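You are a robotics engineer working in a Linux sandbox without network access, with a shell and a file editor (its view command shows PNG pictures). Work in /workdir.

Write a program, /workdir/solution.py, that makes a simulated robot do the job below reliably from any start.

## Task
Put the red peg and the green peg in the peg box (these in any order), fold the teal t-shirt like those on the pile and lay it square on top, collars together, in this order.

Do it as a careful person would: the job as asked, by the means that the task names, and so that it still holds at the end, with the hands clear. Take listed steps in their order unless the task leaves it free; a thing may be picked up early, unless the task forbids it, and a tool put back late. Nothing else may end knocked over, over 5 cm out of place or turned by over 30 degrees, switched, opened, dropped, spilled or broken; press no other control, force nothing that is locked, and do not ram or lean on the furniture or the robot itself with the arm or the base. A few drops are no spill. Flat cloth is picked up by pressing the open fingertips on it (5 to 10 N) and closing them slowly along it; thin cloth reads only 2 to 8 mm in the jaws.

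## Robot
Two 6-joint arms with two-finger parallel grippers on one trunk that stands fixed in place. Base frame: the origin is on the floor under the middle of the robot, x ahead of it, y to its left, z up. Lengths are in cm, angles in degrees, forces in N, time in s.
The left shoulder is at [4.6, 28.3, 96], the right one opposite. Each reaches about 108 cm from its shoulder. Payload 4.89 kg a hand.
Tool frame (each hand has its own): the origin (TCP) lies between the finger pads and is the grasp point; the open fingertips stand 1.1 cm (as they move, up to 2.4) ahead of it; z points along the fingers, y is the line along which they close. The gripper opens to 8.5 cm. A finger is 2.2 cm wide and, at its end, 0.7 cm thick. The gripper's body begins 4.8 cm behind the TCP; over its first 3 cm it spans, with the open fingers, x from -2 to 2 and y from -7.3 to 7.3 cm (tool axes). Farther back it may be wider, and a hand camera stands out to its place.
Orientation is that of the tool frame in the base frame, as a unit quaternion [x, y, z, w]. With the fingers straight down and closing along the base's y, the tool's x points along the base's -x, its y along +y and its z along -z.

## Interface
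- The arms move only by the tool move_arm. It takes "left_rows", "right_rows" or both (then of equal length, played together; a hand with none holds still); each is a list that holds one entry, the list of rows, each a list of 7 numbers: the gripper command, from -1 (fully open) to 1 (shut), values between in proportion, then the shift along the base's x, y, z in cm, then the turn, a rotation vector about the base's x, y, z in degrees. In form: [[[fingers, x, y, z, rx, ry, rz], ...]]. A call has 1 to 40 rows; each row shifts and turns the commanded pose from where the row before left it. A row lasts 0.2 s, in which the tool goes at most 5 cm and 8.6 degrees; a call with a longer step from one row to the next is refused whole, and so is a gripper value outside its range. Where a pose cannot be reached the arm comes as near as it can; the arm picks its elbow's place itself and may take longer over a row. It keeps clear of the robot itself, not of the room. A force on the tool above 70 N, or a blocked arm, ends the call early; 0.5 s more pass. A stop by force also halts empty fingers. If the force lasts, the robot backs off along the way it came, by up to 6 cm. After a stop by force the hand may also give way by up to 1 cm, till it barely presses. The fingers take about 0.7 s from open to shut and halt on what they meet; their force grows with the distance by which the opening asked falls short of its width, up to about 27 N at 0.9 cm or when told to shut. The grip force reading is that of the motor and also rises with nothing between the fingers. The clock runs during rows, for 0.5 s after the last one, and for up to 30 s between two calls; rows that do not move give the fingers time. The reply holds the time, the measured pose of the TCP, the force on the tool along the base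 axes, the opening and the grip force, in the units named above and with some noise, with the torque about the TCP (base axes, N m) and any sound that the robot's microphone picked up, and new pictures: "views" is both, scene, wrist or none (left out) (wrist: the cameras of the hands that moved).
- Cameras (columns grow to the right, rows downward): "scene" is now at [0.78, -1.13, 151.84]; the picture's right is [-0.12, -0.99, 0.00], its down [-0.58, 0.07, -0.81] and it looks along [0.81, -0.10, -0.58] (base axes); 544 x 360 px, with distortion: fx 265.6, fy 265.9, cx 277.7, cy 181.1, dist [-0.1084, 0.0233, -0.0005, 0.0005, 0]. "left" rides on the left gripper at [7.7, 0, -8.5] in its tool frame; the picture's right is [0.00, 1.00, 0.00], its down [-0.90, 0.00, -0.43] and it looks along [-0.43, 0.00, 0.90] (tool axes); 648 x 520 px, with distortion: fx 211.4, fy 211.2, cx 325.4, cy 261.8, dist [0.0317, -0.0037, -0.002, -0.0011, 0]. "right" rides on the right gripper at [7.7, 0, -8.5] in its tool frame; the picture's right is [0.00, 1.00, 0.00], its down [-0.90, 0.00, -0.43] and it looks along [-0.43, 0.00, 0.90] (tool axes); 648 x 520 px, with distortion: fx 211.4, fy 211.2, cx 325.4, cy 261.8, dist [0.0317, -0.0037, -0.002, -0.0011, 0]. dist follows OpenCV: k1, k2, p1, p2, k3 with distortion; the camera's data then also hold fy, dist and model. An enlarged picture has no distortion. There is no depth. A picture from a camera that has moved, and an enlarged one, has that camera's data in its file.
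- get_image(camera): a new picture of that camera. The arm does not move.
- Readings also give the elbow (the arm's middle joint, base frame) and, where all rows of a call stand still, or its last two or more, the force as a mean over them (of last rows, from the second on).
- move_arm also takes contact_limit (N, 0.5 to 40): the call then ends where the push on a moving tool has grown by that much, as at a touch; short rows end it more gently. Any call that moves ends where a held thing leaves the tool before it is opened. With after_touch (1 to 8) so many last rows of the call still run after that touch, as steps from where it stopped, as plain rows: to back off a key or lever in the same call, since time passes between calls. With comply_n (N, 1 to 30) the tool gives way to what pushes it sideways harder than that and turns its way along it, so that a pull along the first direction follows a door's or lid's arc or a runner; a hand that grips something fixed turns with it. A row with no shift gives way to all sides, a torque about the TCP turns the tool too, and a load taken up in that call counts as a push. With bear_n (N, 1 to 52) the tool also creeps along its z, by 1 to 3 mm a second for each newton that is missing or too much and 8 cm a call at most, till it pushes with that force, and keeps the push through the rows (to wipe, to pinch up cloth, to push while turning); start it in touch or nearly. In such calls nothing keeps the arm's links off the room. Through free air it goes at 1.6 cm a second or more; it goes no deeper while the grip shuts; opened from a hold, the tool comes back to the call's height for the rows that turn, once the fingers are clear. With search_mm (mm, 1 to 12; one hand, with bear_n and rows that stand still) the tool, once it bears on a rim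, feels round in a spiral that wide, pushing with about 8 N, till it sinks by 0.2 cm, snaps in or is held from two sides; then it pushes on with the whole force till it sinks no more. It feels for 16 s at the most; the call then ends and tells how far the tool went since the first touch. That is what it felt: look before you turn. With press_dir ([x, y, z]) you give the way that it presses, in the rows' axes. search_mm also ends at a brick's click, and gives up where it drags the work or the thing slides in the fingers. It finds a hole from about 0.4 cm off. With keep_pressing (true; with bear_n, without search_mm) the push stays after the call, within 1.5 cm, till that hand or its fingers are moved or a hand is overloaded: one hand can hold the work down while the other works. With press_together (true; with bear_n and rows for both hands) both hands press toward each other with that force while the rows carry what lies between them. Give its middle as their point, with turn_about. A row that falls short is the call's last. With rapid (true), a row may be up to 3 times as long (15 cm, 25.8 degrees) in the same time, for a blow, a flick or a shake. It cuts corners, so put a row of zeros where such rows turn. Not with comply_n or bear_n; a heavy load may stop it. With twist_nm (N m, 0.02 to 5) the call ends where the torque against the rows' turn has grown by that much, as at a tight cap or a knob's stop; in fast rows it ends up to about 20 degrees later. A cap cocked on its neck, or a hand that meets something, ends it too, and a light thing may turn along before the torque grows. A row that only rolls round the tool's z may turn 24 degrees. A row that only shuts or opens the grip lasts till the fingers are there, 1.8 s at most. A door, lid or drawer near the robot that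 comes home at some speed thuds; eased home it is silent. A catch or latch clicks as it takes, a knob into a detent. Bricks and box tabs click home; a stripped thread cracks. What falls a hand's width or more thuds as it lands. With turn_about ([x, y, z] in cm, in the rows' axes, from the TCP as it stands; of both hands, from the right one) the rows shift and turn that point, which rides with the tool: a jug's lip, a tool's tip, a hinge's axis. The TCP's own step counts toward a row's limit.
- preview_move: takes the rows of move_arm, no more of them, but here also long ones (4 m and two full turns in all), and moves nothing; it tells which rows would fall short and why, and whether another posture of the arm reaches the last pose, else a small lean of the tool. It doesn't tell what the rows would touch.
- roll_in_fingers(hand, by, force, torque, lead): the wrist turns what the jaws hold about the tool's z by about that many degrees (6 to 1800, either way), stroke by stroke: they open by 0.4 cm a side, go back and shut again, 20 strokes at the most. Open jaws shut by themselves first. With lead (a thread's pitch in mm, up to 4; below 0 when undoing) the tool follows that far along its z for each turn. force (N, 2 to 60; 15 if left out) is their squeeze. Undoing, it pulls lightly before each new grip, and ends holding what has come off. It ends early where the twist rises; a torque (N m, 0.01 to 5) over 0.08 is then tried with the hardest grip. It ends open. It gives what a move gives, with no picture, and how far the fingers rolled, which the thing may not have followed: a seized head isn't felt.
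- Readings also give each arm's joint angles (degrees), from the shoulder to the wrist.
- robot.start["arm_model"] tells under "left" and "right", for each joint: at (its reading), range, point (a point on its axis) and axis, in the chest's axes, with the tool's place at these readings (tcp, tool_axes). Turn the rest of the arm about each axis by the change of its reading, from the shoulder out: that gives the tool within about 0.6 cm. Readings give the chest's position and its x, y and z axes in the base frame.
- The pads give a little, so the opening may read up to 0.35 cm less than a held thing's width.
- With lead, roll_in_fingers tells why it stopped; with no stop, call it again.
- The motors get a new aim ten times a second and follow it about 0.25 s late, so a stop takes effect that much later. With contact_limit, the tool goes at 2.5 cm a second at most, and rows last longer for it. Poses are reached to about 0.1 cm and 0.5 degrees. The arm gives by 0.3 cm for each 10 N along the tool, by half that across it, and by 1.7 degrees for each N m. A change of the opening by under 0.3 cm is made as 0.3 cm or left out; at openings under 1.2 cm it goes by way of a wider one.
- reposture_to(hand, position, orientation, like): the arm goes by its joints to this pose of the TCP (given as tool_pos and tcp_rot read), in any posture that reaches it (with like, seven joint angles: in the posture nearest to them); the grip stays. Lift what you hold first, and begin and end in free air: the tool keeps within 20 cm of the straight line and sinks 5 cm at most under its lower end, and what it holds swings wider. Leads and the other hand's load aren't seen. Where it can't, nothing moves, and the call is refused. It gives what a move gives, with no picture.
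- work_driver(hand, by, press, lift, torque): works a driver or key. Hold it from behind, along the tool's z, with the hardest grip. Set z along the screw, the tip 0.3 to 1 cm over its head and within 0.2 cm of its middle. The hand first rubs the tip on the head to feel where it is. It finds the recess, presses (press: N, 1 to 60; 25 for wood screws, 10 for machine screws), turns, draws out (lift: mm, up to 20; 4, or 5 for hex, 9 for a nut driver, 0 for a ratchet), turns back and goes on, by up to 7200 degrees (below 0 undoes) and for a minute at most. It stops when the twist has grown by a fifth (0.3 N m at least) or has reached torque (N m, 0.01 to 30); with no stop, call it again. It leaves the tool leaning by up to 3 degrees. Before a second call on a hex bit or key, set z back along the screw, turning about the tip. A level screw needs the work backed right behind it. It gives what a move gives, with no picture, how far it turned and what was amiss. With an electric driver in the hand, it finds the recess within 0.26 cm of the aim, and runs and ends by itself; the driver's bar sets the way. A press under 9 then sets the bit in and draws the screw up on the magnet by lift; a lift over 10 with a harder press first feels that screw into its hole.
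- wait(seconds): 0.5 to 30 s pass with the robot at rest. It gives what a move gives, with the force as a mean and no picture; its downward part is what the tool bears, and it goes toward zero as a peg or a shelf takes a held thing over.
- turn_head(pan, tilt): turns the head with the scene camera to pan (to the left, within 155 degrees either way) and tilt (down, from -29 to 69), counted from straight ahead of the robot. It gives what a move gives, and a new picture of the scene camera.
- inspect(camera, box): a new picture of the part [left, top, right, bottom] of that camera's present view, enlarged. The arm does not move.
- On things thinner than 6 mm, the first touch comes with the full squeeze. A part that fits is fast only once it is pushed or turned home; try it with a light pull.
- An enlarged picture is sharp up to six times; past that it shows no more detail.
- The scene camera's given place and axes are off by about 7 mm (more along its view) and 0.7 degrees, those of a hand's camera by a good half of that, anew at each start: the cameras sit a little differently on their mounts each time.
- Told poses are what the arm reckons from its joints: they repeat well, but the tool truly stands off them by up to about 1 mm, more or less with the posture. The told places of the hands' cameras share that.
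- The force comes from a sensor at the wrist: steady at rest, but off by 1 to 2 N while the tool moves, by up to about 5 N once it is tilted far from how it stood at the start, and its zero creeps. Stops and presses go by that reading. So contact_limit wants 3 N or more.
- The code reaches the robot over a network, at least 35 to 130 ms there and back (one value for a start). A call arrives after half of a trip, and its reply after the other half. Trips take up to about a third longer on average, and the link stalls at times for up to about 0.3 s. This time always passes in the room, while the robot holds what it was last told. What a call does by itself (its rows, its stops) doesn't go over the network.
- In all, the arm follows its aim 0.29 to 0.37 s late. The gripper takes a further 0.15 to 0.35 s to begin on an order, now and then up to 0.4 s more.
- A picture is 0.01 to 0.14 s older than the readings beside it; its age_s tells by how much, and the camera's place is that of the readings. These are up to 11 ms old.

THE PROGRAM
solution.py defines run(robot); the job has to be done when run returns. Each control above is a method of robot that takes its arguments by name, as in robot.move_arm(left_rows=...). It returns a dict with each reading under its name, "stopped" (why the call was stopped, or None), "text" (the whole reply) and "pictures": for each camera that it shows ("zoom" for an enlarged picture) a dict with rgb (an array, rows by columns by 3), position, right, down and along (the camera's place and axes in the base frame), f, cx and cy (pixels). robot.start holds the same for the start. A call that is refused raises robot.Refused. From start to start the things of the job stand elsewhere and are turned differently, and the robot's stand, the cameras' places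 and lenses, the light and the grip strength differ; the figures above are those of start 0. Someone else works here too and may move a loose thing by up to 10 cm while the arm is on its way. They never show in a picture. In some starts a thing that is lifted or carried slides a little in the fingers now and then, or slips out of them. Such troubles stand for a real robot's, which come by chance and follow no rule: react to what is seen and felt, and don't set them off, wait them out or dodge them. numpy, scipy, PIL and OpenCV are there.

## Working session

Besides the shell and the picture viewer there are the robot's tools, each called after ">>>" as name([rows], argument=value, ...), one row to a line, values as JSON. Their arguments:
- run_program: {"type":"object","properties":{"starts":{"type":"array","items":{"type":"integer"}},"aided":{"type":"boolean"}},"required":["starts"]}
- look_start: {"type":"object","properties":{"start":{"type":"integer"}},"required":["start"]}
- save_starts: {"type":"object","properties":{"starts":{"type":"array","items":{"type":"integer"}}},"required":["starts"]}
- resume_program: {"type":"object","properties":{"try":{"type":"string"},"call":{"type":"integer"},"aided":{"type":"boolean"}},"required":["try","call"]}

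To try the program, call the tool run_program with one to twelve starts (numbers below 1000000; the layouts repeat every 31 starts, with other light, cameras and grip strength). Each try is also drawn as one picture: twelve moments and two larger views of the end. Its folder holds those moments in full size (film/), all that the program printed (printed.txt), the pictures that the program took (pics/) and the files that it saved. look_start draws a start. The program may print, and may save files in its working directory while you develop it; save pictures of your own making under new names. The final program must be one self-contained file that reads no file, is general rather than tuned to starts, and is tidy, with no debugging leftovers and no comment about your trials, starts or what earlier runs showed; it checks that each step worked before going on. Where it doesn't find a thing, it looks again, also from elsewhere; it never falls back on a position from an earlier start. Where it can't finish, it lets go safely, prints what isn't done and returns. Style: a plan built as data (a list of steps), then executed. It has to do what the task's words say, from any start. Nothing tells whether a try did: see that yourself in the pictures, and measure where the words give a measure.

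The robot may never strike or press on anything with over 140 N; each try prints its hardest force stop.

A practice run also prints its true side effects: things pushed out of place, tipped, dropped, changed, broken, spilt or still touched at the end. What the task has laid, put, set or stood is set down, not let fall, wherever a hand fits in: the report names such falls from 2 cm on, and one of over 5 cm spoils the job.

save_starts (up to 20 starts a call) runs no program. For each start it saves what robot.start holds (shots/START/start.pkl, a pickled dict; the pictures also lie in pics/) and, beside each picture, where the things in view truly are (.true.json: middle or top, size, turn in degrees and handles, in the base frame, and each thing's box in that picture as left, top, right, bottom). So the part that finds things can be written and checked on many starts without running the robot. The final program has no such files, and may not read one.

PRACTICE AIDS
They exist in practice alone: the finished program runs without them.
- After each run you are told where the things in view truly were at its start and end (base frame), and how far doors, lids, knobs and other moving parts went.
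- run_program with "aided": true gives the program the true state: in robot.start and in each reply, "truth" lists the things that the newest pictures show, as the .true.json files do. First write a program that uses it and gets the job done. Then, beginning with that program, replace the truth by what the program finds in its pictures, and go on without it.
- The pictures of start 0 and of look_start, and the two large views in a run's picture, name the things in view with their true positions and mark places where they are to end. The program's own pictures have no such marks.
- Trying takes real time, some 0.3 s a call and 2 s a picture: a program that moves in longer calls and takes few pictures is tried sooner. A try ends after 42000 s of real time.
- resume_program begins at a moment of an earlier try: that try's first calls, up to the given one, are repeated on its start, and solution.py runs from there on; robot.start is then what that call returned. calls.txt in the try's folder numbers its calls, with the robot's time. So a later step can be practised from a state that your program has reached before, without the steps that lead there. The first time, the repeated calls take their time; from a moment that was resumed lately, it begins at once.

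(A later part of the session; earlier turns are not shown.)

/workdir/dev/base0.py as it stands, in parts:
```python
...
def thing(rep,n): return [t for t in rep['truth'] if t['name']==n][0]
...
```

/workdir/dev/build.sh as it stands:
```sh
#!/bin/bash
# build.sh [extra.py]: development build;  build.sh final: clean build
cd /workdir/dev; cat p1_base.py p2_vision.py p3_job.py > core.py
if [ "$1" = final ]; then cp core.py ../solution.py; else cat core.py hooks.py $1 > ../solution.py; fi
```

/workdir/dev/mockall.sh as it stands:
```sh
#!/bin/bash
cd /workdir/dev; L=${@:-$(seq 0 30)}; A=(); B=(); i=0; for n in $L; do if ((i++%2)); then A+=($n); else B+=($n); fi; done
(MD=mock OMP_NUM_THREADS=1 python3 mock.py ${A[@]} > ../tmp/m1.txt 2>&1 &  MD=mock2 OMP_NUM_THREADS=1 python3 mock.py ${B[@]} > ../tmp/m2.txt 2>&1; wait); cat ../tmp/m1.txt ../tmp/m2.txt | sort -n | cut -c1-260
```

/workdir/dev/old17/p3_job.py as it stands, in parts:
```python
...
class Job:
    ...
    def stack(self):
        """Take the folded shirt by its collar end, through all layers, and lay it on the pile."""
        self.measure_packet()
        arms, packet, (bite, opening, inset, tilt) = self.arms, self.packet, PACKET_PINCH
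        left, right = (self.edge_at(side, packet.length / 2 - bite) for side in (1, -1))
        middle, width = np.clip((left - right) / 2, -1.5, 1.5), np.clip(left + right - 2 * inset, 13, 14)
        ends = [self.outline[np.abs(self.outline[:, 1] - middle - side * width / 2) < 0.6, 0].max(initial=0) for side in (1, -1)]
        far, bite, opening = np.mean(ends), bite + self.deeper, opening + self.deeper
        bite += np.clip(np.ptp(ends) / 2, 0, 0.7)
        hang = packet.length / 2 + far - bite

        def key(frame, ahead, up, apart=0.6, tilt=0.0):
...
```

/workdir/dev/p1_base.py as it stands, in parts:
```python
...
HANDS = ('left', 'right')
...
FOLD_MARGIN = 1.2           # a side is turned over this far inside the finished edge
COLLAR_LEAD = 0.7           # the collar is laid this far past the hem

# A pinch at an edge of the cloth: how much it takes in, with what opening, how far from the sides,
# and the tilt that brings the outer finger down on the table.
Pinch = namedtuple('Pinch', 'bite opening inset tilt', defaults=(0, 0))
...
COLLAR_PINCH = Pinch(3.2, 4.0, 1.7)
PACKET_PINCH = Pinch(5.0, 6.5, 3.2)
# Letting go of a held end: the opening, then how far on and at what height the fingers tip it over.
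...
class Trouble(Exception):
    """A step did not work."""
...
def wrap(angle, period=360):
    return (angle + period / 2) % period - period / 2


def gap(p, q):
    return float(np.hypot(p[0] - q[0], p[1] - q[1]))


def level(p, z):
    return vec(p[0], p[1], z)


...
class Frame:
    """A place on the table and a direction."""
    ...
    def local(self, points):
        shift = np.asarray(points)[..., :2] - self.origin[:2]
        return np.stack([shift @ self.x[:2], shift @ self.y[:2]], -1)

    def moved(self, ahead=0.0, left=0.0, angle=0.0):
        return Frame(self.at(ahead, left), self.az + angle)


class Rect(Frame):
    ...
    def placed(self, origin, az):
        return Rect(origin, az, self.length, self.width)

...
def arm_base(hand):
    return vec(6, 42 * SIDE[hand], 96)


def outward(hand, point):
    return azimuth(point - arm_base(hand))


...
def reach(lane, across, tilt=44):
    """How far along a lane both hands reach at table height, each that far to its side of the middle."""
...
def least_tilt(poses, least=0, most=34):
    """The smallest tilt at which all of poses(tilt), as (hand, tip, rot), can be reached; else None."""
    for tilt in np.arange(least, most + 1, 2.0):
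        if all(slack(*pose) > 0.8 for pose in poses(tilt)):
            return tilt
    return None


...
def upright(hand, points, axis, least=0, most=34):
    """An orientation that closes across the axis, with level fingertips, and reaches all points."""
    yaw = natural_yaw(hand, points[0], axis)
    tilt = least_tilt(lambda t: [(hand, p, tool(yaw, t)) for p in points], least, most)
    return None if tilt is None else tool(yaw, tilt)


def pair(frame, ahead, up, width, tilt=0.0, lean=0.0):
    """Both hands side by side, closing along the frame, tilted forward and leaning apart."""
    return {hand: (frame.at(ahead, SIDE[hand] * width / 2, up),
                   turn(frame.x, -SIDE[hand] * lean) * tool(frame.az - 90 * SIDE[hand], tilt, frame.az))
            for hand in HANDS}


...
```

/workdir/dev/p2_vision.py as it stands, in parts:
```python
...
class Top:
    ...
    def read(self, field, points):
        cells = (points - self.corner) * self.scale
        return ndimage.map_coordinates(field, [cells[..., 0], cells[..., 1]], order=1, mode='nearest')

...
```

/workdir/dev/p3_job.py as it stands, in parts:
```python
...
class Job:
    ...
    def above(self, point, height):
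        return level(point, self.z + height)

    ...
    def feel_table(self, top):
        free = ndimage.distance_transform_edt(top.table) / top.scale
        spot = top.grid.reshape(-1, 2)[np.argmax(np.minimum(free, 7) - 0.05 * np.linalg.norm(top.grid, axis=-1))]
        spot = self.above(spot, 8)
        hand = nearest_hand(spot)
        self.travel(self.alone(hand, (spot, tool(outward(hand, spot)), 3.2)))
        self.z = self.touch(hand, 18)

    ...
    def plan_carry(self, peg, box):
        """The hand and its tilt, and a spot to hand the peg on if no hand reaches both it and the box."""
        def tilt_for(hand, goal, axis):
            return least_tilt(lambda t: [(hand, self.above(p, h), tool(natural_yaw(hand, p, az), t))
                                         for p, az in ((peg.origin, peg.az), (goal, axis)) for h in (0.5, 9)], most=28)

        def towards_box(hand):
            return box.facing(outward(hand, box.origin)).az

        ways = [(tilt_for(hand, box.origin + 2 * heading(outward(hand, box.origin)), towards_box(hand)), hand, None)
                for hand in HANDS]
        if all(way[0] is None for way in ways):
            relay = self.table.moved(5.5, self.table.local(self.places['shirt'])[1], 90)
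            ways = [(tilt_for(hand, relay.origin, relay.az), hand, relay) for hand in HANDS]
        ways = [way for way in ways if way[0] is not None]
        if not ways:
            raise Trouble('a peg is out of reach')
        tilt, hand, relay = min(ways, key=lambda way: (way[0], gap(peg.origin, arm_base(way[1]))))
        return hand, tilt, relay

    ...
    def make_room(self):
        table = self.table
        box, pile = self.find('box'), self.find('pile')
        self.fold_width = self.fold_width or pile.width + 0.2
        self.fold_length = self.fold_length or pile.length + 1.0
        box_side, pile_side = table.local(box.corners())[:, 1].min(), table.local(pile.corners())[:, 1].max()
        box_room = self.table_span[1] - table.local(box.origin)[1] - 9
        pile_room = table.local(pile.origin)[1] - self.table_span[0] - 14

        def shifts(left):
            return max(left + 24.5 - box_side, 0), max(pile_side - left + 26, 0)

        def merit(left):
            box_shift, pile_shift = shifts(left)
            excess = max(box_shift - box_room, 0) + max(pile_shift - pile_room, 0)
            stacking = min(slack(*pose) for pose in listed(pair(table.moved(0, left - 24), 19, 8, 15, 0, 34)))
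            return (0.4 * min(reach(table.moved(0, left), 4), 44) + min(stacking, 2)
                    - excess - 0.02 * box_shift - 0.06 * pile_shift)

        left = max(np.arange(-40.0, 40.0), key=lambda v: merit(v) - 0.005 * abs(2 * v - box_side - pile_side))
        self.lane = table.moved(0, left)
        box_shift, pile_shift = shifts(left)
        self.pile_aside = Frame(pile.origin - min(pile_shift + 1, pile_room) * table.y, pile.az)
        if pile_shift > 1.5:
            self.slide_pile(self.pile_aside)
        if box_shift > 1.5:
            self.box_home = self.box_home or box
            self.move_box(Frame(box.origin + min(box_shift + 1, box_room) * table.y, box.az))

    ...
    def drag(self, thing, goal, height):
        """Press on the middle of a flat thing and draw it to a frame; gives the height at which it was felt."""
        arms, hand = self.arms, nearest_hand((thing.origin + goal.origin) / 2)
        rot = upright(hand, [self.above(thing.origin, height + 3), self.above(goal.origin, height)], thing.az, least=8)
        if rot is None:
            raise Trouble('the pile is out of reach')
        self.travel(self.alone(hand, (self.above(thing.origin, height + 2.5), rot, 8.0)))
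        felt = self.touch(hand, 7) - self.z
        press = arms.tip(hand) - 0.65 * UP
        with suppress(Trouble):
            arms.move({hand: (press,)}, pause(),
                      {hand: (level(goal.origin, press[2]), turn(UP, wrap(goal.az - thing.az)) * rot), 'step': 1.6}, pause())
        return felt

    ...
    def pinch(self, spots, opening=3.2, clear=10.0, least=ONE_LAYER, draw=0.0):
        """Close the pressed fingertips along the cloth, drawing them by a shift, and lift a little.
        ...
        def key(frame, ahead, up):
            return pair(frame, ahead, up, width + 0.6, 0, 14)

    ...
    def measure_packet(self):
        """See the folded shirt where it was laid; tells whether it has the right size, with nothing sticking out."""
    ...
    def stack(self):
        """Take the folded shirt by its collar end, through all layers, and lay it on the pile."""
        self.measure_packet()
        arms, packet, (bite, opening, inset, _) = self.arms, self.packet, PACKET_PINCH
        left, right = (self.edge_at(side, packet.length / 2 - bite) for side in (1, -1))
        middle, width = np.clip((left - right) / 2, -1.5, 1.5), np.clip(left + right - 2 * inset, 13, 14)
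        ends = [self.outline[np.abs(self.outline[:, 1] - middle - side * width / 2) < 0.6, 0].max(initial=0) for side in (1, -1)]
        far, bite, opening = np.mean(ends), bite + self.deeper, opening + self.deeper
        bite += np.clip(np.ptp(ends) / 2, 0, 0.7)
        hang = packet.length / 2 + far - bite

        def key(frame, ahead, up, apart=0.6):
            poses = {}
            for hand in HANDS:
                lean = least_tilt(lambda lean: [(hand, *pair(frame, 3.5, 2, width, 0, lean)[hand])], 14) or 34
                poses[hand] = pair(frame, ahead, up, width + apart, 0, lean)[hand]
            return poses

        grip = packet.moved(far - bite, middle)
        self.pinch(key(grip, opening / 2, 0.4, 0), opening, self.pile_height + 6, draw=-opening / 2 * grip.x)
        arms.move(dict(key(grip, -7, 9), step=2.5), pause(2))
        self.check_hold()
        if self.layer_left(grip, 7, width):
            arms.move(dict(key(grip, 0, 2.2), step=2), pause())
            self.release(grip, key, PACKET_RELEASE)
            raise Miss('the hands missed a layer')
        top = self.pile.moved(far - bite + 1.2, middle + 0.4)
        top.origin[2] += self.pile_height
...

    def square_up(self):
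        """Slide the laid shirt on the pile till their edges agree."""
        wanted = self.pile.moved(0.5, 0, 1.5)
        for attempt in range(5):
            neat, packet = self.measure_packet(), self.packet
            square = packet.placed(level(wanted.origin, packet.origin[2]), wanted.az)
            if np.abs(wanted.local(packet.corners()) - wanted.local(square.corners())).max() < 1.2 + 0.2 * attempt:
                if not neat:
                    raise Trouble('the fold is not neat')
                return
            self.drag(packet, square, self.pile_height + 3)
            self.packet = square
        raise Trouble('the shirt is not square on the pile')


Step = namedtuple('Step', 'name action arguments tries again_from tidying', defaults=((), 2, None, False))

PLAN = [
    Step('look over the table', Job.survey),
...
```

```bash
cd /workdir/dev; python3 - <<'E'
def sub(f,a,b,n=1):
    s=open(f).read(); assert s.count(a)>=1,(f,a); open(f,'w').write(s.replace(a,b,n))
P='p3_job.py'
sub(P,'''        free = ndimage.distance_transform_edt(top.table) / top.scale
''','''        free = ndimage.distance_transform_edt(top.table & (self.table.local(top.grid)[..., 0] > 0)) / top.scale
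''')
sub(P,'''        self.lane = table.moved(0, left)
''','''        self.lane = table.moved(0, left)
        if reach(self.lane, 4) < 30:
            raise Trouble('the hands do not both reach far enough onto the table')
''')
sub(P,'''        rot = upright(hand, [self.above(thing.origin, height + 3), self.above(goal.origin, height)], thing.az, least=8)
''','''        points = [self.above(thing.origin, height + 3), self.above(goal.origin, height)]
        rot = upright(hand, points, outward(hand, max(points, key=lambda point: gap(point, arm_base(hand)))), least=8)
''')
sub(P,'''        arms, packet, (bite, opening, inset, _) = self.arms, self.packet, PACKET_PINCH''','''        arms, packet, (bite, opening, inset, tilt) = self.arms, self.packet, PACKET_PINCH''')
sub(P,'''        def key(frame, ahead, up, apart=0.6):
            poses = {}
            for hand in HANDS:
                lean = least_tilt(lambda lean: [(hand, *pair(frame, 3.5, 2, width, 0, lean)[hand])], 14) or 34
                poses[hand] = pair(frame, ahead, up, width + apart, 0, lean)[hand]
            return poses
''','''        def key(frame, ahead, up, apart=0.6, tilt=0):
            poses = {}
            for hand in HANDS:
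                lean = least_tilt(lambda lean: [(hand, *pair(frame, 3.5, 2, width, 0, lean)[hand])], 14) or 34
                poses[hand] = pair(frame, ahead, up, width + apart, tilt, lean)[hand]
            return poses
''')
sub(P,"self.pinch(key(grip, opening / 2, 0.4, 0), opening,","self.pinch(key(grip, opening / 2, 0.25, 0, tilt), opening,")
s=open(P).read(); i=s.index('    def square_up(self):'); j=s.index("\n\nStep = namedtuple")
s=s[:i]+'''    def square_up(self):
        """See the laid shirt, and slide it on the pile if it lies off the middle or askew."""
        wanted = self.pile.moved(0.3, 0, 1.5)
        for attempt in range(4):
            if not self.measure_packet():
                raise Trouble('the fold is not neat')
            packet = self.packet
            shift, twist = level(wanted.origin - packet.origin, 0), wrap(wanted.az - packet.az)
            if np.abs(wanted.local(packet.origin)).max() < 1.5 + 0.2 * attempt and abs(twist) < 8 + attempt:
                return
            self.packet = packet.placed(packet.origin + shift, wanted.az)
            lead = CLOTH_LAG * shift / max(np.linalg.norm(shift), 1)
            self.drag(packet, Frame(self.packet.origin + lead, wanted.az + twist / 2), self.pile_height + 3)
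        raise Trouble('the shirt is not square on the pile')
'''+s[j:]
open(P,'w').write(s)
sub('p1_base.py',"PACKET_PINCH = Pinch(5.0, 6.5, 3.2)","PACKET_PINCH = Pinch(5.0, 6.5, 3.2, -3.5)")
sub('p1_base.py',"COLLAR_LEAD = 0.7           # the collar is laid this far past the hem\n","COLLAR_LEAD = 0.7           # the collar is laid this far past the hem\nCLOTH_LAG = 1.0             # a dragged shirt stays this far behind the fingers\n")
E
cat > x.py <<'E'
E
./build.sh x.py; sed -n 1,200p mock.py | head -120; grep -h "   lane" ../runs/01[678]*/log.txt
```

```text
import sys,os,pickle,json,io,contextlib,numpy as np,cv2
from scipy.spatial.transform import Rotation as Rot
from lay import layout
import core as C
from core import vec,Frame,Rect,UP,heading,gap,wrap
COL=dict(table=(165,125,80),floor=(150,138,115),teal=(80,130,135),blue=(42,70,108),red=(130,42,30),green=(60,105,55),white=(175,170,150))
HALF=[(2,0),(0,6),(4.6,14.4),(11,26.2),(21.1,20.6),(19.2,17),(46.4,17)]
def sym(h): return h+[(t,-s) for t,s in h[::-1]]
class Refused(Exception): pass
class M:
    Refused=Refused
    def __init__(s,n):
        s.start=pickle.load(open(f'/workdir/shots/{n}/start.pkl','rb')); s.st={k:v for k,v in s.start.items() if k!='pictures'}; s.st['text']=''
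        th,o,eu,ev,a=layout(n); s.T=Frame((*o,74),a); s.T=s.T.moved(.5); rng=np.random.default_rng(n); s.rng=rng
        F=lambda t,d=0:Frame((*t['centre'][:2],74),t['yaw']+d)
        s.o=dict(red=F(th['red peg']),green=F(th['green peg']),box=F(th['peg box']),pile=F(th['folded t-shirt'],90) if 'folded t-shirt' in th else s.T.moved(rng.uniform(19,32),rng.uniform(-42,-36),rng.uniform(-24,24)))
        s.home={k:s.o[k] for k in ('box','pile')}
        s.shirt=[s.T.at(24+a,b,.5) for a,b in ((0,14.6),(6,8),(11.4,3.4),(7,-6),(.6,-13.4),(-6,-8),(-12.4,-3.4),(-7,7))]; s.print=None; s.held={}; s.w={h:8.5 for h in C.HANDS}; s.worst={}; s.folds=0; s.pan=0; s.onpile=None; s.calls=0
    def tip(s,h): R=Rot.from_quat(s.st[h+'_tcp_rot']); return vec(*s.st[h+'_tool_pos'])+C.tip_lead(s.w[h])*R.apply(UP),R
    def hf(s,h): p,R=s.tip(h); return Frame((*p[:2],74),C.azimuth(R.as_matrix()[:,1]))
    def draw(s): s.shirt=[s.S.at(t,x,.5) for t,x in sym(s.form)]
    def stack(s):
        f=sys._getframe(2); d={}
        while f: d.setdefault(f.f_code.co_name,f.f_locals); f=f.f_back
        return d
    def move_arm(s,rapid=False,contact_limit=None,**kw):
        st=s.stack(); hs=[h for h in C.HANDS if h+'_rows' in kw]; n=len(kw[hs[0]+'_rows'][0]); assert 1<=n<=40; s.st['stopped']=None; s.calls+=1
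        nm=[k for k in st if k not in ('move','travel','call','f','view','pinch','press')][0]+('~' if 'travel' in st else '')
        job=st['move']['self'] and [v['self'] for v in st.values() if type(v.get('self')).__name__=='Job'][0]
        for i in range(n):
            for h in hs:
                r=kw[h+'_rows'][0][i]; assert np.linalg.norm(r[1:4])<=(15 if rapid else 5) and np.linalg.norm(r[4:])<=(25.8 if rapid else 8.6) and -1<=r[0]<=1,r
                s.st[h+'_tool_pos']=(vec(*s.st[h+'_tool_pos'])+r[1:4]).tolist(); s.st[h+'_tcp_rot']=(Rot.from_rotvec(r[4:],degrees=True)*Rot.from_quat(s.st[h+'_tcp_rot'])).as_quat()
                w0=s.w[h]; s.w[h]=w=(1-r[0])*4.25; p,R=s.tip(h); m=C.slack(h,p,R)
                if m<-0.15: s.worst[nm+':'+h[0]]=min(s.worst.get(nm+':'+h[0],9),round(m,1))
                cam=p-2.4*R.apply(UP)+R.apply(vec(7.7,0,-8.5))
                if cam[2]<74+3.9 and s.T.local(cam)[0]>-2: s.worst[nm+':cam']=round(cam[2]-74,1)
                onp=(np.abs(s.o['pile'].local(p))<(12,10.7)).all(); floor=80.2 if onp else 74
                def grab(*ks): s.held[h]=[(k,s.hf(h).local(s.o[k].origin),s.o[k].az-s.hf(h).az) for k in ks]
                s.st[h+'_opening']=max(w,s.st[h+'_opening'] if h in s.held and w<.01 else 0)
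                if w<.01<=w0:
                    k=[k for k in ('red','green') if gap(s.o[k].origin,p)<1.5 and p[2]<75.3]
                    if k: grab(k[0]); s.st[h+'_opening']=1.4
                    elif 'move_box' in st: grab('box',*[k for k in ('red','green') if gap(s.o[k].origin,s.o['box'].origin)<5]); s.st[h+'_opening']=.3
                    elif 'pinch' in st: grab(); s.st[h+'_opening']=.35
                if w0<.01<=w and h in s.held:
                    del s.held[h]; L=job.lane
                    PK=sym([(-12,10.4),(12,10.4)])
                    if h=='right' and 'lay_stretched' in st:
                        S=L.moved(51,-3,180+s.rng.uniform(-8,8)); s.shirt=[S.at(t,x,.5) for t,x in sym([(12,0),(12,25),(22.1,20.6),(21.2,17.2),(48.7,17.2)])]; s.print=S.moved(21.7)
                    if h=='right' and 'turn_over' in st:
                        s.print=None; s.S=L.moved(L.local(p)[0]+1-48.7,.5,1); s.form=[(1.1,0),(0,5.5),(4.1,14.4),(9,22),(21.5,17.5),(48.7,17.2)]; s.draw(); s.folds=0
                    if 'fold_in' in st:
                        s.folds+=1
                        if s.folds==2: s.form=[(1.1,0),(0,5.5),(4.1,14.4),(9,22),(21.5,17.5),(25,16),(44,10.2),(48.7,10.2)]; s.draw()
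                        if s.folds==4: s.form=[(1.1,0),(0,5.5),(2.2,10.2),(48.7,10.2)]; s.draw()
                    if h=='right' and 'fold_half' in st: s.shirt=[s.S.at(t+14.8,x,1) for t,x in PK]
                    if h=='right' and 'stack' in st: s.onpile=PK
                    if 'clear_pile' in st: s.onpile=None; s.shirt=[L.at(24+a,6+b,.5) for a,b in ((0,14.6),(6,8),(11.4,3.4),(7,-6),(.6,-13.4),(-6,-8),(-12.4,-3.4),(-7,7))]
                if 'slide_on' in st and 'press' not in st and 'travel' not in st and h=='left': s.S=Frame(s.S.origin+vec(r[1],r[2],0),s.S.az); s.draw()
                if 'press' in st and 'travel' not in st: s.st[h+'_wrist_force']=[0,0,7.]
                else: s.st[h+'_wrist_force']=[0,0,0.]
                th=np.radians(C.slant(R)); w1=p[2]+26.6*np.cos(th)-10*np.sin(th)-5.7
                if w1<81.2: s.worst[nm+':wrist']=min(s.worst.get(nm+':wrist',99),round(w1-74,1))
                if 'fold_half' in st and h in s.held and p[2]>90: s.shirt=[s.S.at(t,x,.5) for t,x in sym([(3,0),(3,10.4),(26,10.4)])]
                if 'stack' in st and h in s.held and p[2]>80: s.shirt=[s.S.at(t,x,.5) for t,x in sym([(10,0),(10,10.4),(14,10.4)])]
                if 'trail' in st and len(s.held)==1 and h in s.held and p[2]>105: L=job.lane; s.shirt=[L.at(15+a,C.SIDE[h]*(b+(4 if C.SIDE[h]*L.local(p)[1]>15 else 0)),.5) for a,b in ((0,-11),(4,-4),(7,12),(-7,12),(-4,-5))]
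                if cam[2]<80.2+2.6 and (np.abs(s.o['pile'].local(cam))<(14.5,13.2)).all(): s.worst[nm+':campile']=round(cam[2]-80.2,1)
                if 'slide_pile' in st and onp and p[2]-C.corner_drop(R)<79.9 and h not in s.held: grab('pile')
                if 'slide_pile' in st or 'track_pile' in st:
                    if p[2]>81 and h in s.held: del s.held[h]
                for k,l,a in s.held.get(h,[]): s.o[k]=s.hf(h).moved(l[0],l[1],a)
                if contact_limit and p[2]-C.corner_drop(R)<floor: s.st[h+'_tool_pos'][2]+=floor-p[2]+C.corner_drop(R); s.st['stopped']='touch'
            if s.st['stopped']: break
        if 'restore_pile' in st and 'travel' not in st: e=st['restore_pile']['self'].pile; s.o['pile']=Frame(e.origin,e.az).moved(*s.rng.normal(0,.4,2),s.rng.normal(0,1.5))
        s.st['clock']+=n*.2+.7
        return dict(s.st)
    def turn_head(s,pan,tilt): s.pan=pan; return s.get_image('scene')
    def inspect(s,camera,box): return s.get_image(camera)
    def get_image(s,camera):
        if camera=='scene': al=heading(s.pan)*.766-UP*.643; rt=heading(s.pan-90); p=dict(position=vec(1,0,151.8),right=rt,down=np.cross(al,rt),along=al,f=266,cx=272,cy=180); W,H=544,360
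        else:
            R=Rot.from_quat(s.st[camera+'_tcp_rot']); p=dict(position=vec(*s.st[camera+'_tool_pos'])+R.apply(vec(7.7,0,-8.5)),right=R.apply(vec(0,1,0)),down=R.apply(vec(-.903,0,-.43)),along=R.apply(vec(-.43,0,.903)),f=211,cx=324,cy=260); W,H=648,520
        X,Y=np.meshgrid((np.arange(W)-p['cx'])/p['f'],(np.arange(H)-p['cy'])/p['f']); D=p['along']+X[...,None]*p['right']+Y[...,None]*p['down']; im=np.zeros((H,W,3),np.uint8); im[:]=COL['floor']
        def draw(P,c):
            P=np.array(P); k=(P[0,2]-p['position'][2])/np.minimum(D[...,2],-1e-3); Q=p['position'][:2]+k[...,None]*D[...,:2]; lo=P[:,:2].min(0)-1; sz=((P[:,:2].max(0)+1-lo)*8).astype(int)
            m=np.zeros(sz[::-1],np.uint8); cv2.fillPoly(m,[((P[:,:2]-lo)*8).round().astype(np.int32)],1); im[cv2.remap(m,((Q-lo)*8).astype(np.float32),None,cv2.INTER_NEAREST)>0]=COL[c]
        rc=lambda f,a,b,h:[f.at(x*a/2,y*b/2,h) for x,y in ((1,1),(-1,1),(-1,-1),(1,-1))]
        draw(rc(s.T.moved(40),80,130,0),'table'); draw(rc(s.o['box'],11,13,3.5),'blue')
        for k in ('red','green'): draw(rc(s.o[k],7.2,1.6,.8),k)
        if not s.onpile: draw(s.shirt,'teal')
        if s.print: draw(rc(s.print,8,8,.5),'red')
        draw(rc(s.o['pile'],23,21.3,5.2),'white'); draw(rc(s.o['pile'].moved(-7.5),7,7,5.2),'red')
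        if s.onpile: draw([s.o['pile'].at(a,b,7.2) for a,b in s.onpile],'teal')
        if camera!='scene':
            for sg in (1,-1):
                x=22*s.w[camera]/2; cv2.fillPoly(im,[np.array([(324+sg*a,b) for a,b in ((x-10,300),(x+12,300),(x+240,520),(0,520),(0,420),(x-20,400))],np.int32)],(22,22,22))
        p['rgb']=im; s.st['clock']+=.2; return dict(pictures={camera:p},text='',stopped=None)
if __name__=='__main__':
    D='/workdir/tmp/'+os.environ.get('MD','mock'); os.makedirs(D,exist_ok=True); os.chdir(D)
    for n in sys.argv[1:]:
        os.system('rm -f *.pkl *.st'); g={'__name__':'sol'}; exec(compile(open('/workdir/solution.py').read(),'/workdir/solution.py','exec'),g); m=M(int(n)); out=io.StringIO()
        with contextlib.redirect_stdout(out): g['run'](m)
        lane=[l.strip() for l in open('log.txt') if 'lane' in l and 'F(' in l] if os.path.exists('log.txt') else ''
        print(n,'t%d c%d'%(m.st['clock'],m.calls),lane and lane[0][5:30],out.getvalue().replace('\n','|')[:130],{k:float(v) for k,v in m.worst.items()},[round(gap(m.o[k].origin,m.home[k].origin),1) for k in m.home],flush=True)
   lane F([68.1,4.0],0) 36.20 (24.26,21.55)
   lane F([63.2,-5.9],0) 40.20 (24.26,21.80)
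   lane F([57.9,8.0],0) 44.20 (24.26,21.68)
   lane F([58.3,13.1],0) 41.70 (24.29,21.58)
   lane F([63.2,0.1],-0) 42.70 (24.05,21.66)
   lane F([68.1,5.1],-0) 35.70 (24.13,21.46)
   lane F([63.3,1.7],-0) 42.20 (23.92,21.62)
   lane F([63.3,5.4],0) 40.20 (24.26,21.21)
   lane F([58.4,7.3],0) 44.20 (24.23,21.58)
   lane F([68.1,5.2],0) 35.70 (24.17,21.49)
   lane F([68.2,4.3],0) 35.70 (24.11,21.67)
   lane F([58.4,6.7],0) 44.70 (24.21,21.56)
   lane F([63.3,-4.3],-0) 40.70 (24.32,21.75)
   lane F([68.0,3.7],1) 36.20 (24.37,21.60)
   lane F([63.0,0.6],0) 42.70 (24.03,21.53)
   lane F([57.7,13.1],0) 42.20 (24.24,21.57)
   lane F([63.1,-0.4],0) 42.70 (24.15,21.55)
```

```bash
cd /workdir/dev; time ./mockall.sh
```

```text
0 t316 c131 F([67.5,3.7],-0) 36.70 (2 Done.| {} [0.0, 0.5]
1 t315 c131 F([67.5,3.7],-0) 36.70 (2 Done.| {} [0.0, 0.3]
2 t262 c109 F([57.7,15.0],0) 41.20 (2 Done.| {} [0.0, 1.4]
3 t265 c109 F([62.6,11.1],0) 38.20 (2 Done.| {'stack:campile': 1.9} [0.0, 1.1]
4 t250 c103 F([57.7,-5.5],-0) 45.70 ( Done.| {} [0.0, 0.6]
5 t310 c131 F([62.5,-0.3],0) 43.20 (2 Done.| {} [0.0, 0.5]
6 t312 c131 F([62.5,-0.3],0) 43.20 (2 Done.| {} [0.0, 0.7]
7 t307 c128 F([67.5,3.7],-0) 36.70 (2 Done.| {} [0.0, 0.2]
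8 t253 c104 F([57.6,7.4],-0) 45.20 (2 Done.| {} [0.0, 0.7]
9 t267 c109 F([67.5,4.2],0) 36.70 (24 Done.| {} [0.0, 0.5]
10 t266 c109 F([62.5,0.3],-0) 43.20 (2 Done.| {} [0.0, 0.2]
11 t300 c120 F([62.6,-4.0],0) 41.70 (2 Done.| {} [0.0, 0.2]
12 t265 c109 F([62.6,10.1],0) 38.70 (2 Done.| {'stack:campile': 2.5} [0.0, 0.8]
13 t299 c120 F([62.6,-5.0],0) 41.20 (2 Done.| {} [0.0, 0.6]
14 t318 c131 F([67.5,3.7],-0) 36.70 (2 Done.| {} [0.0, 0.5]
15 t298 c121 F([67.5,3.7],-0) 36.70 (2 Done.| {} [0.0, 0.3]
16 t269 c112 F([57.6,9.2],0) 44.20 (24 Done.| {} [0.0, 0.8]
17 t264 c109 F([57.6,9.2],0) 44.20 (24 Done.| {} [0.0, 0.3]
18 t261 c107 F([62.6,0.5],0) 43.20 (24 Done.| {} [0.0, 0.9]
19 t301 c123 F([62.6,-6.0],0) 40.70 (2 Done.| {} [0.0, 0.3]
20 t259 c107 F([57.6,7.4],-0) 45.20 (2 Done.| {} [0.0, 0.5]
21 t269 c112 F([57.6,9.2],0) 44.20 (24 Done.| {} [0.0, 0.3]
22 t245 c145 [] put the red peg in the box: the red peg does not get into the box|put the red peg in the box: the red peg does not get into the bo {} [0.0, 0.0]
23 t264 c109 F([62.6,0.5],0) 43.20 (24 Done.| {} [0.0, 0.4]
24 t263 c109 F([57.7,13.0],0) 42.20 (2 Done.| {} [0.0, 0.5]
25 t263 c109 F([57.7,15.0],0) 41.20 (2 Done.| {} [0.0, 0.4]
26 t271 c112 F([62.6,0.5],0) 43.20 (24 Done.| {} [0.0, 0.6]
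27 t264 c109 F([62.5,1.3],-0) 42.70 (2 Done.| {} [0.0, 0.4]
28 t298 c120 F([62.6,-5.0],0) 41.20 (2 Done.| {} [0.0, 0.1]
29 t70 c33 [] make room for folding: the hands do not both reach far enough onto the table|make room for folding: the hands do not both reach fa {} [0.0, 0.0]
30 t263 c109 F([57.6,9.2],0) 44.20 (24 Done.| {} [0.0, 1.0]
real	4m41.641s
user	8m22.786s
sys	0m31.437s
```

```bash
cd /workdir/dev; python3 - <<'E'
def sub(f,a,b,n=1):
    s=open(f).read(); assert s.count(a)>=1,(f,a); open(f,'w').write(s.replace(a,b,n))
P='p3_job.py'
sub(P,'''        if all(way[0] is None for way in ways):
            relay = self.table.moved(5.5, self.table.local(self.places['shirt'])[1], 90)
''','''        relay = self.table.moved(5.5, self.table.local(self.places['shirt'])[1], 90)
        if all(way[0] is None for way in ways) and gap(peg.origin, relay.origin) > 3:
''')
sub(P,"raise Trouble('a peg is out of reach')","raise Trouble('no hand reaches both the peg and the box')")
E
cat > x.py <<'E'
def setup(robot):
    HANDPICS[:] = ['stack.release']
E
./build.sh x.py; ./mockall.sh 22 0
```

```text
0 t317 c131 F([67.5,3.7],-0) 36.70 (2 Done.| {} [0.0, 0.5]
22 t41 c19 [] put the red peg in the box: no hand reaches both the peg and the box|put the red peg in the box: no hand reaches both the peg and  {} [0.0, 0.0]
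```

>>> run_program(starts=[20,23,26,27,30,32])

```text
start 20: the program ran to its end; ended at 297 s after 172 calls; force stops 0; side effects: none; picture: runs/020_start20/film.png
truly, at the start (base frame, cm): red peg middle [65.1, 28.9, 74.8], turned 29.0 degrees; eid pegs top [70.1, 41.6, 74.4], turned -69.0 degrees; green peg middle [66.2, -10.0, 74.8], turned -36.0 degrees; teal t-shirt middle [81.5, 6.2, 76.6], its own corners (two of the hem, then the upper outer ends) [[76.0, 3.9, 74.6], [78.5, 8.5, 74.2], [82.4, 2.8, 74.1], [81.4, 20.8, 74.7]], the middle of its top edge [85.4, 10.0, 74.2], 20% lying open; peg box middle [70.1, 41.6, 75.7], turned -69.0 degrees
truly, at the end (base frame, cm): red peg middle [69.1, 43.4, 75.2], turned 20.0 degrees; eid pegs top [70.1, 41.6, 74.4], turned -69.0 degrees; green peg middle [70.2, 39.6, 75.2], turned 20.0 degrees; teal t-shirt middle [83.8, -32.3, 81.6], its own corners (two of the hem, then the upper outer ends) [[93.0, -31.5, 81.2], [93.0, -40.8, 82.1], [79.9, -35.6, 80.7], [84.2, -34.0, 82.2]], the middle of its top edge [94.8, -33.1, 82.3], 27% lying open; peg box middle [70.1, 41.6, 75.7], turned -69.0 degrees
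Done.

start 23: the program ran to its end; ended at 333 s after 194 calls; force stops 0; side effects: none; picture: runs/020_start23/film.png
truly, at the start (base frame, cm): red peg middle [72.3, 23.5, 74.8], turned -2.0 degrees; eid pegs top [89.1, 32.0, 74.4], turned -89.0 degrees; green peg middle [82.5, -17.4, 74.8], turned -47.0 degrees; teal t-shirt middle [86.5, 1.2, 76.6], its own corners (two of the hem, then the upper outer ends) [[81.0, -1.1, 74.6], [83.5, 3.5, 74.2], [87.4, -2.2, 74.1], [86.4, 15.8, 74.7]], the middle of its top edge [90.4, 5.0, 74.2], 20% lying open
truly, at the end (base frame, cm): red peg middle [88.7, 33.9, 75.2], turned 0.0 degrees; eid pegs top [89.1, 32.0, 74.4], turned -89.0 degrees; green peg middle [88.6, 29.9, 75.2], turned 0.0 degrees; teal t-shirt middle [86.4, -39.7, 81.6], its own corners (two of the hem, then the upper outer ends) [[94.9, -34.3, 80.8], [96.3, -45.0, 81.1], [87.3, -49.8, 81.2], [84.9, -36.0, 80.7]], the middle of its top edge [96.6, -36.8, 81.0], 26% lying open
turn it face down: a hand caught too little cloth
fold it in half: a hand caught too little cloth
Done.

start 26: the program ran to its end; ended at 317 s after 185 calls; force stops 0; side effects: none; picture: runs/020_start26/film.png
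truly, at the start (base frame, cm): red peg middle [68.7, 18.9, 74.8], turned 17.0 degrees; eid pegs top [76.6, 39.2, 74.4], turned -64.0 degrees; green peg middle [78.6, -18.8, 74.8], turned 24.0 degrees; teal t-shirt middle [86.5, 1.2, 76.6], its own corners (two of the hem, then the upper outer ends) [[81.0, -1.1, 74.6], [83.5, 3.5, 74.2], [87.4, -2.2, 74.1], [86.4, 15.8, 74.7]], the middle of its top edge [90.4, 5.0, 74.2], 20% lying open; peg box middle [76.6, 39.2, 75.7], turned -64.0 degrees; folded t-shirt middle [84.0, -37.8, 79.2], turned -73.0 degrees; folded t-shirt middle [85.1, -37.3, 77.1], turned -72.0 degrees; folded t-shirt middle [84.4, -36.8, 75.0], turned -75.0 degrees
truly, at the end (base frame, cm): red peg middle [75.5, 41.1, 75.2], turned 26.0 degrees; eid pegs top [76.6, 39.2, 74.4], turned -64.0 degrees; green peg middle [77.1, 37.2, 75.2], turned 28.0 degrees; teal t-shirt middle [82.6, -37.8, 81.6], its own corners (two of the hem, then the upper outer ends) [[93.1, -33.1, 81.4], [93.7, -40.8, 80.7], [83.5, -45.5, 81.9], [79.9, -32.2, 81.5]], the middle of its top edge [93.3, -34.3, 81.7], 27% lying open
Done.

start 27: the program ran to its end; ended at 997 s after 527 calls; force stops 0; side effects: eid pile was pushed out of place; picture: runs/020_start27/film.png
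truly, at the start (base frame, cm): red peg middle [69.4, 25.7, 74.8], turned 18.0 degrees; eid pegs top [73.8, 48.6, 74.4], turned -57.0 degrees; green peg middle [72.4, -6.0, 74.8], turned -24.0 degrees; teal t-shirt middle [86.5, 11.2, 76.6], its own corners (two of the hem, then the upper outer ends) [[81.0, 8.9, 74.6], [83.5, 13.5, 74.2], [87.4, 7.8, 74.1], [86.4, 25.8, 74.7]], the middle of its top edge [90.4, 15.0, 74.2], 20% lying open; peg box middle [73.8, 48.6, 75.7], turned -57.0 degrees
truly, at the end (base frame, cm): red peg middle [72.5, 50.3, 75.2], turned 33.0 degrees; eid pegs top [73.8, 48.6, 74.4], turned -57.0 degrees; green peg middle [74.4, 46.7, 75.2], turned 33.0 degrees; teal t-shirt middle [116.5, -26.4, 81.6], its own corners (two of the hem, then the upper outer ends) [[127.5, -27.3, 80.6], [121.8, -36.3, 81.7], [110.1, -34.2, 81.7], [114.4, -18.8, 81.6]], the middle of its top edge [127.8, -29.5, 81.4], 26% lying open; peg box middle [73.8, 48.6, 75.7], turned -57.0 degrees
spread the shirt: a hand caught too little cloth
spread the shirt: a hand caught too little cloth
spread the shirt: stopped in row 4 (right hand): the held thing left the tool; the commanded pose is now the measured one
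spread the shirt: a hand caught too little cloth
spread the shirt: the shirt lies face down
spread the shirt: the shirt does not lie flat
spread the shirt: the shirt does not lie flat
spread the shirt: the shirt lies face down
spread the shirt: the shirt does not lie flat
push the pile back: the pile is not back in its place
push the pile back: the pile is not back in its place
Not done: push the pile back

start 30: the program ran to its end; ended at 312 s after 186 calls; force stops 0; side effects: none; picture: runs/020_start30/film.png
truly, at the start (base frame, cm): red peg middle [72.6, 38.5, 74.8], turned 47.0 degrees; eid pegs top [82.8, 55.0, 74.4], turned -89.0 degrees; green peg middle [71.4, 1.2, 74.8], turned 20.0 degrees; teal t-shirt middle [81.5, 16.2, 76.6], its own corners (two of the hem, then the upper outer ends) [[76.0, 13.9, 74.6], [78.5, 18.5, 74.2], [82.4, 12.8, 74.1], [81.4, 30.8, 74.7]], the middle of its top edge [85.5, 20.0, 74.2], 20% lying open; peg box middle [82.8, 55.0, 75.7], turned -89.0 degrees
truly, at the end (base frame, cm): red peg middle [82.6, 57.0, 75.2], turned 1.0 degrees; eid pegs top [82.8, 55.0, 74.4], turned -89.0 degrees; green peg middle [82.4, 53.0, 75.2], turned 0.0 degrees; teal t-shirt middle [84.6, -21.7, 81.7], its own corners (two of the hem, then the upper outer ends) [[92.8, -17.4, 81.0], [93.3, -29.1, 82.1], [87.0, -26.3, 81.7], [82.6, -17.1, 81.1]], the middle of its top edge [95.0, -17.2, 80.6], 26% lying open
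Done.

start 32: the program ran to its end; ended at 383 s after 215 calls; force stops 0; side effects: none; picture: runs/020_start32/film.png
truly, at the start (base frame, cm): red peg middle [75.6, 9.4, 74.8], turned 10.0 degrees; eid pegs top [91.4, 18.6, 74.4], turned -90.0 degrees; green peg middle [80.9, -34.4, 74.8], turned -3.0 degrees; teal t-shirt middle [91.5, -13.8, 76.6], its own corners (two of the hem, then the upper outer ends) [[86.0, -16.1, 74.6], [88.5, -11.5, 74.2], [92.4, -17.2, 74.1], [91.3, 0.8, 74.7]], the middle of its top edge [95.4, -10.0, 74.2], 20% lying open
truly, at the end (base frame, cm): red peg middle [90.6, 20.7, 75.2], turned 2.0 degrees; eid pegs top [91.2, 18.6, 74.4], turned -90.0 degrees; green peg middle [91.2, 16.6, 75.2], turned -180.0 degrees; teal t-shirt middle [89.5, -54.2, 81.7], its own corners (two of the hem, then the upper outer ends) [[100.8, -50.1, 81.5], [101.3, -57.1, 81.8], [84.5, -60.4, 81.7], [89.1, -48.1, 81.1]], the middle of its top edge [100.5, -52.1, 82.4], 26% lying open
Done.
```

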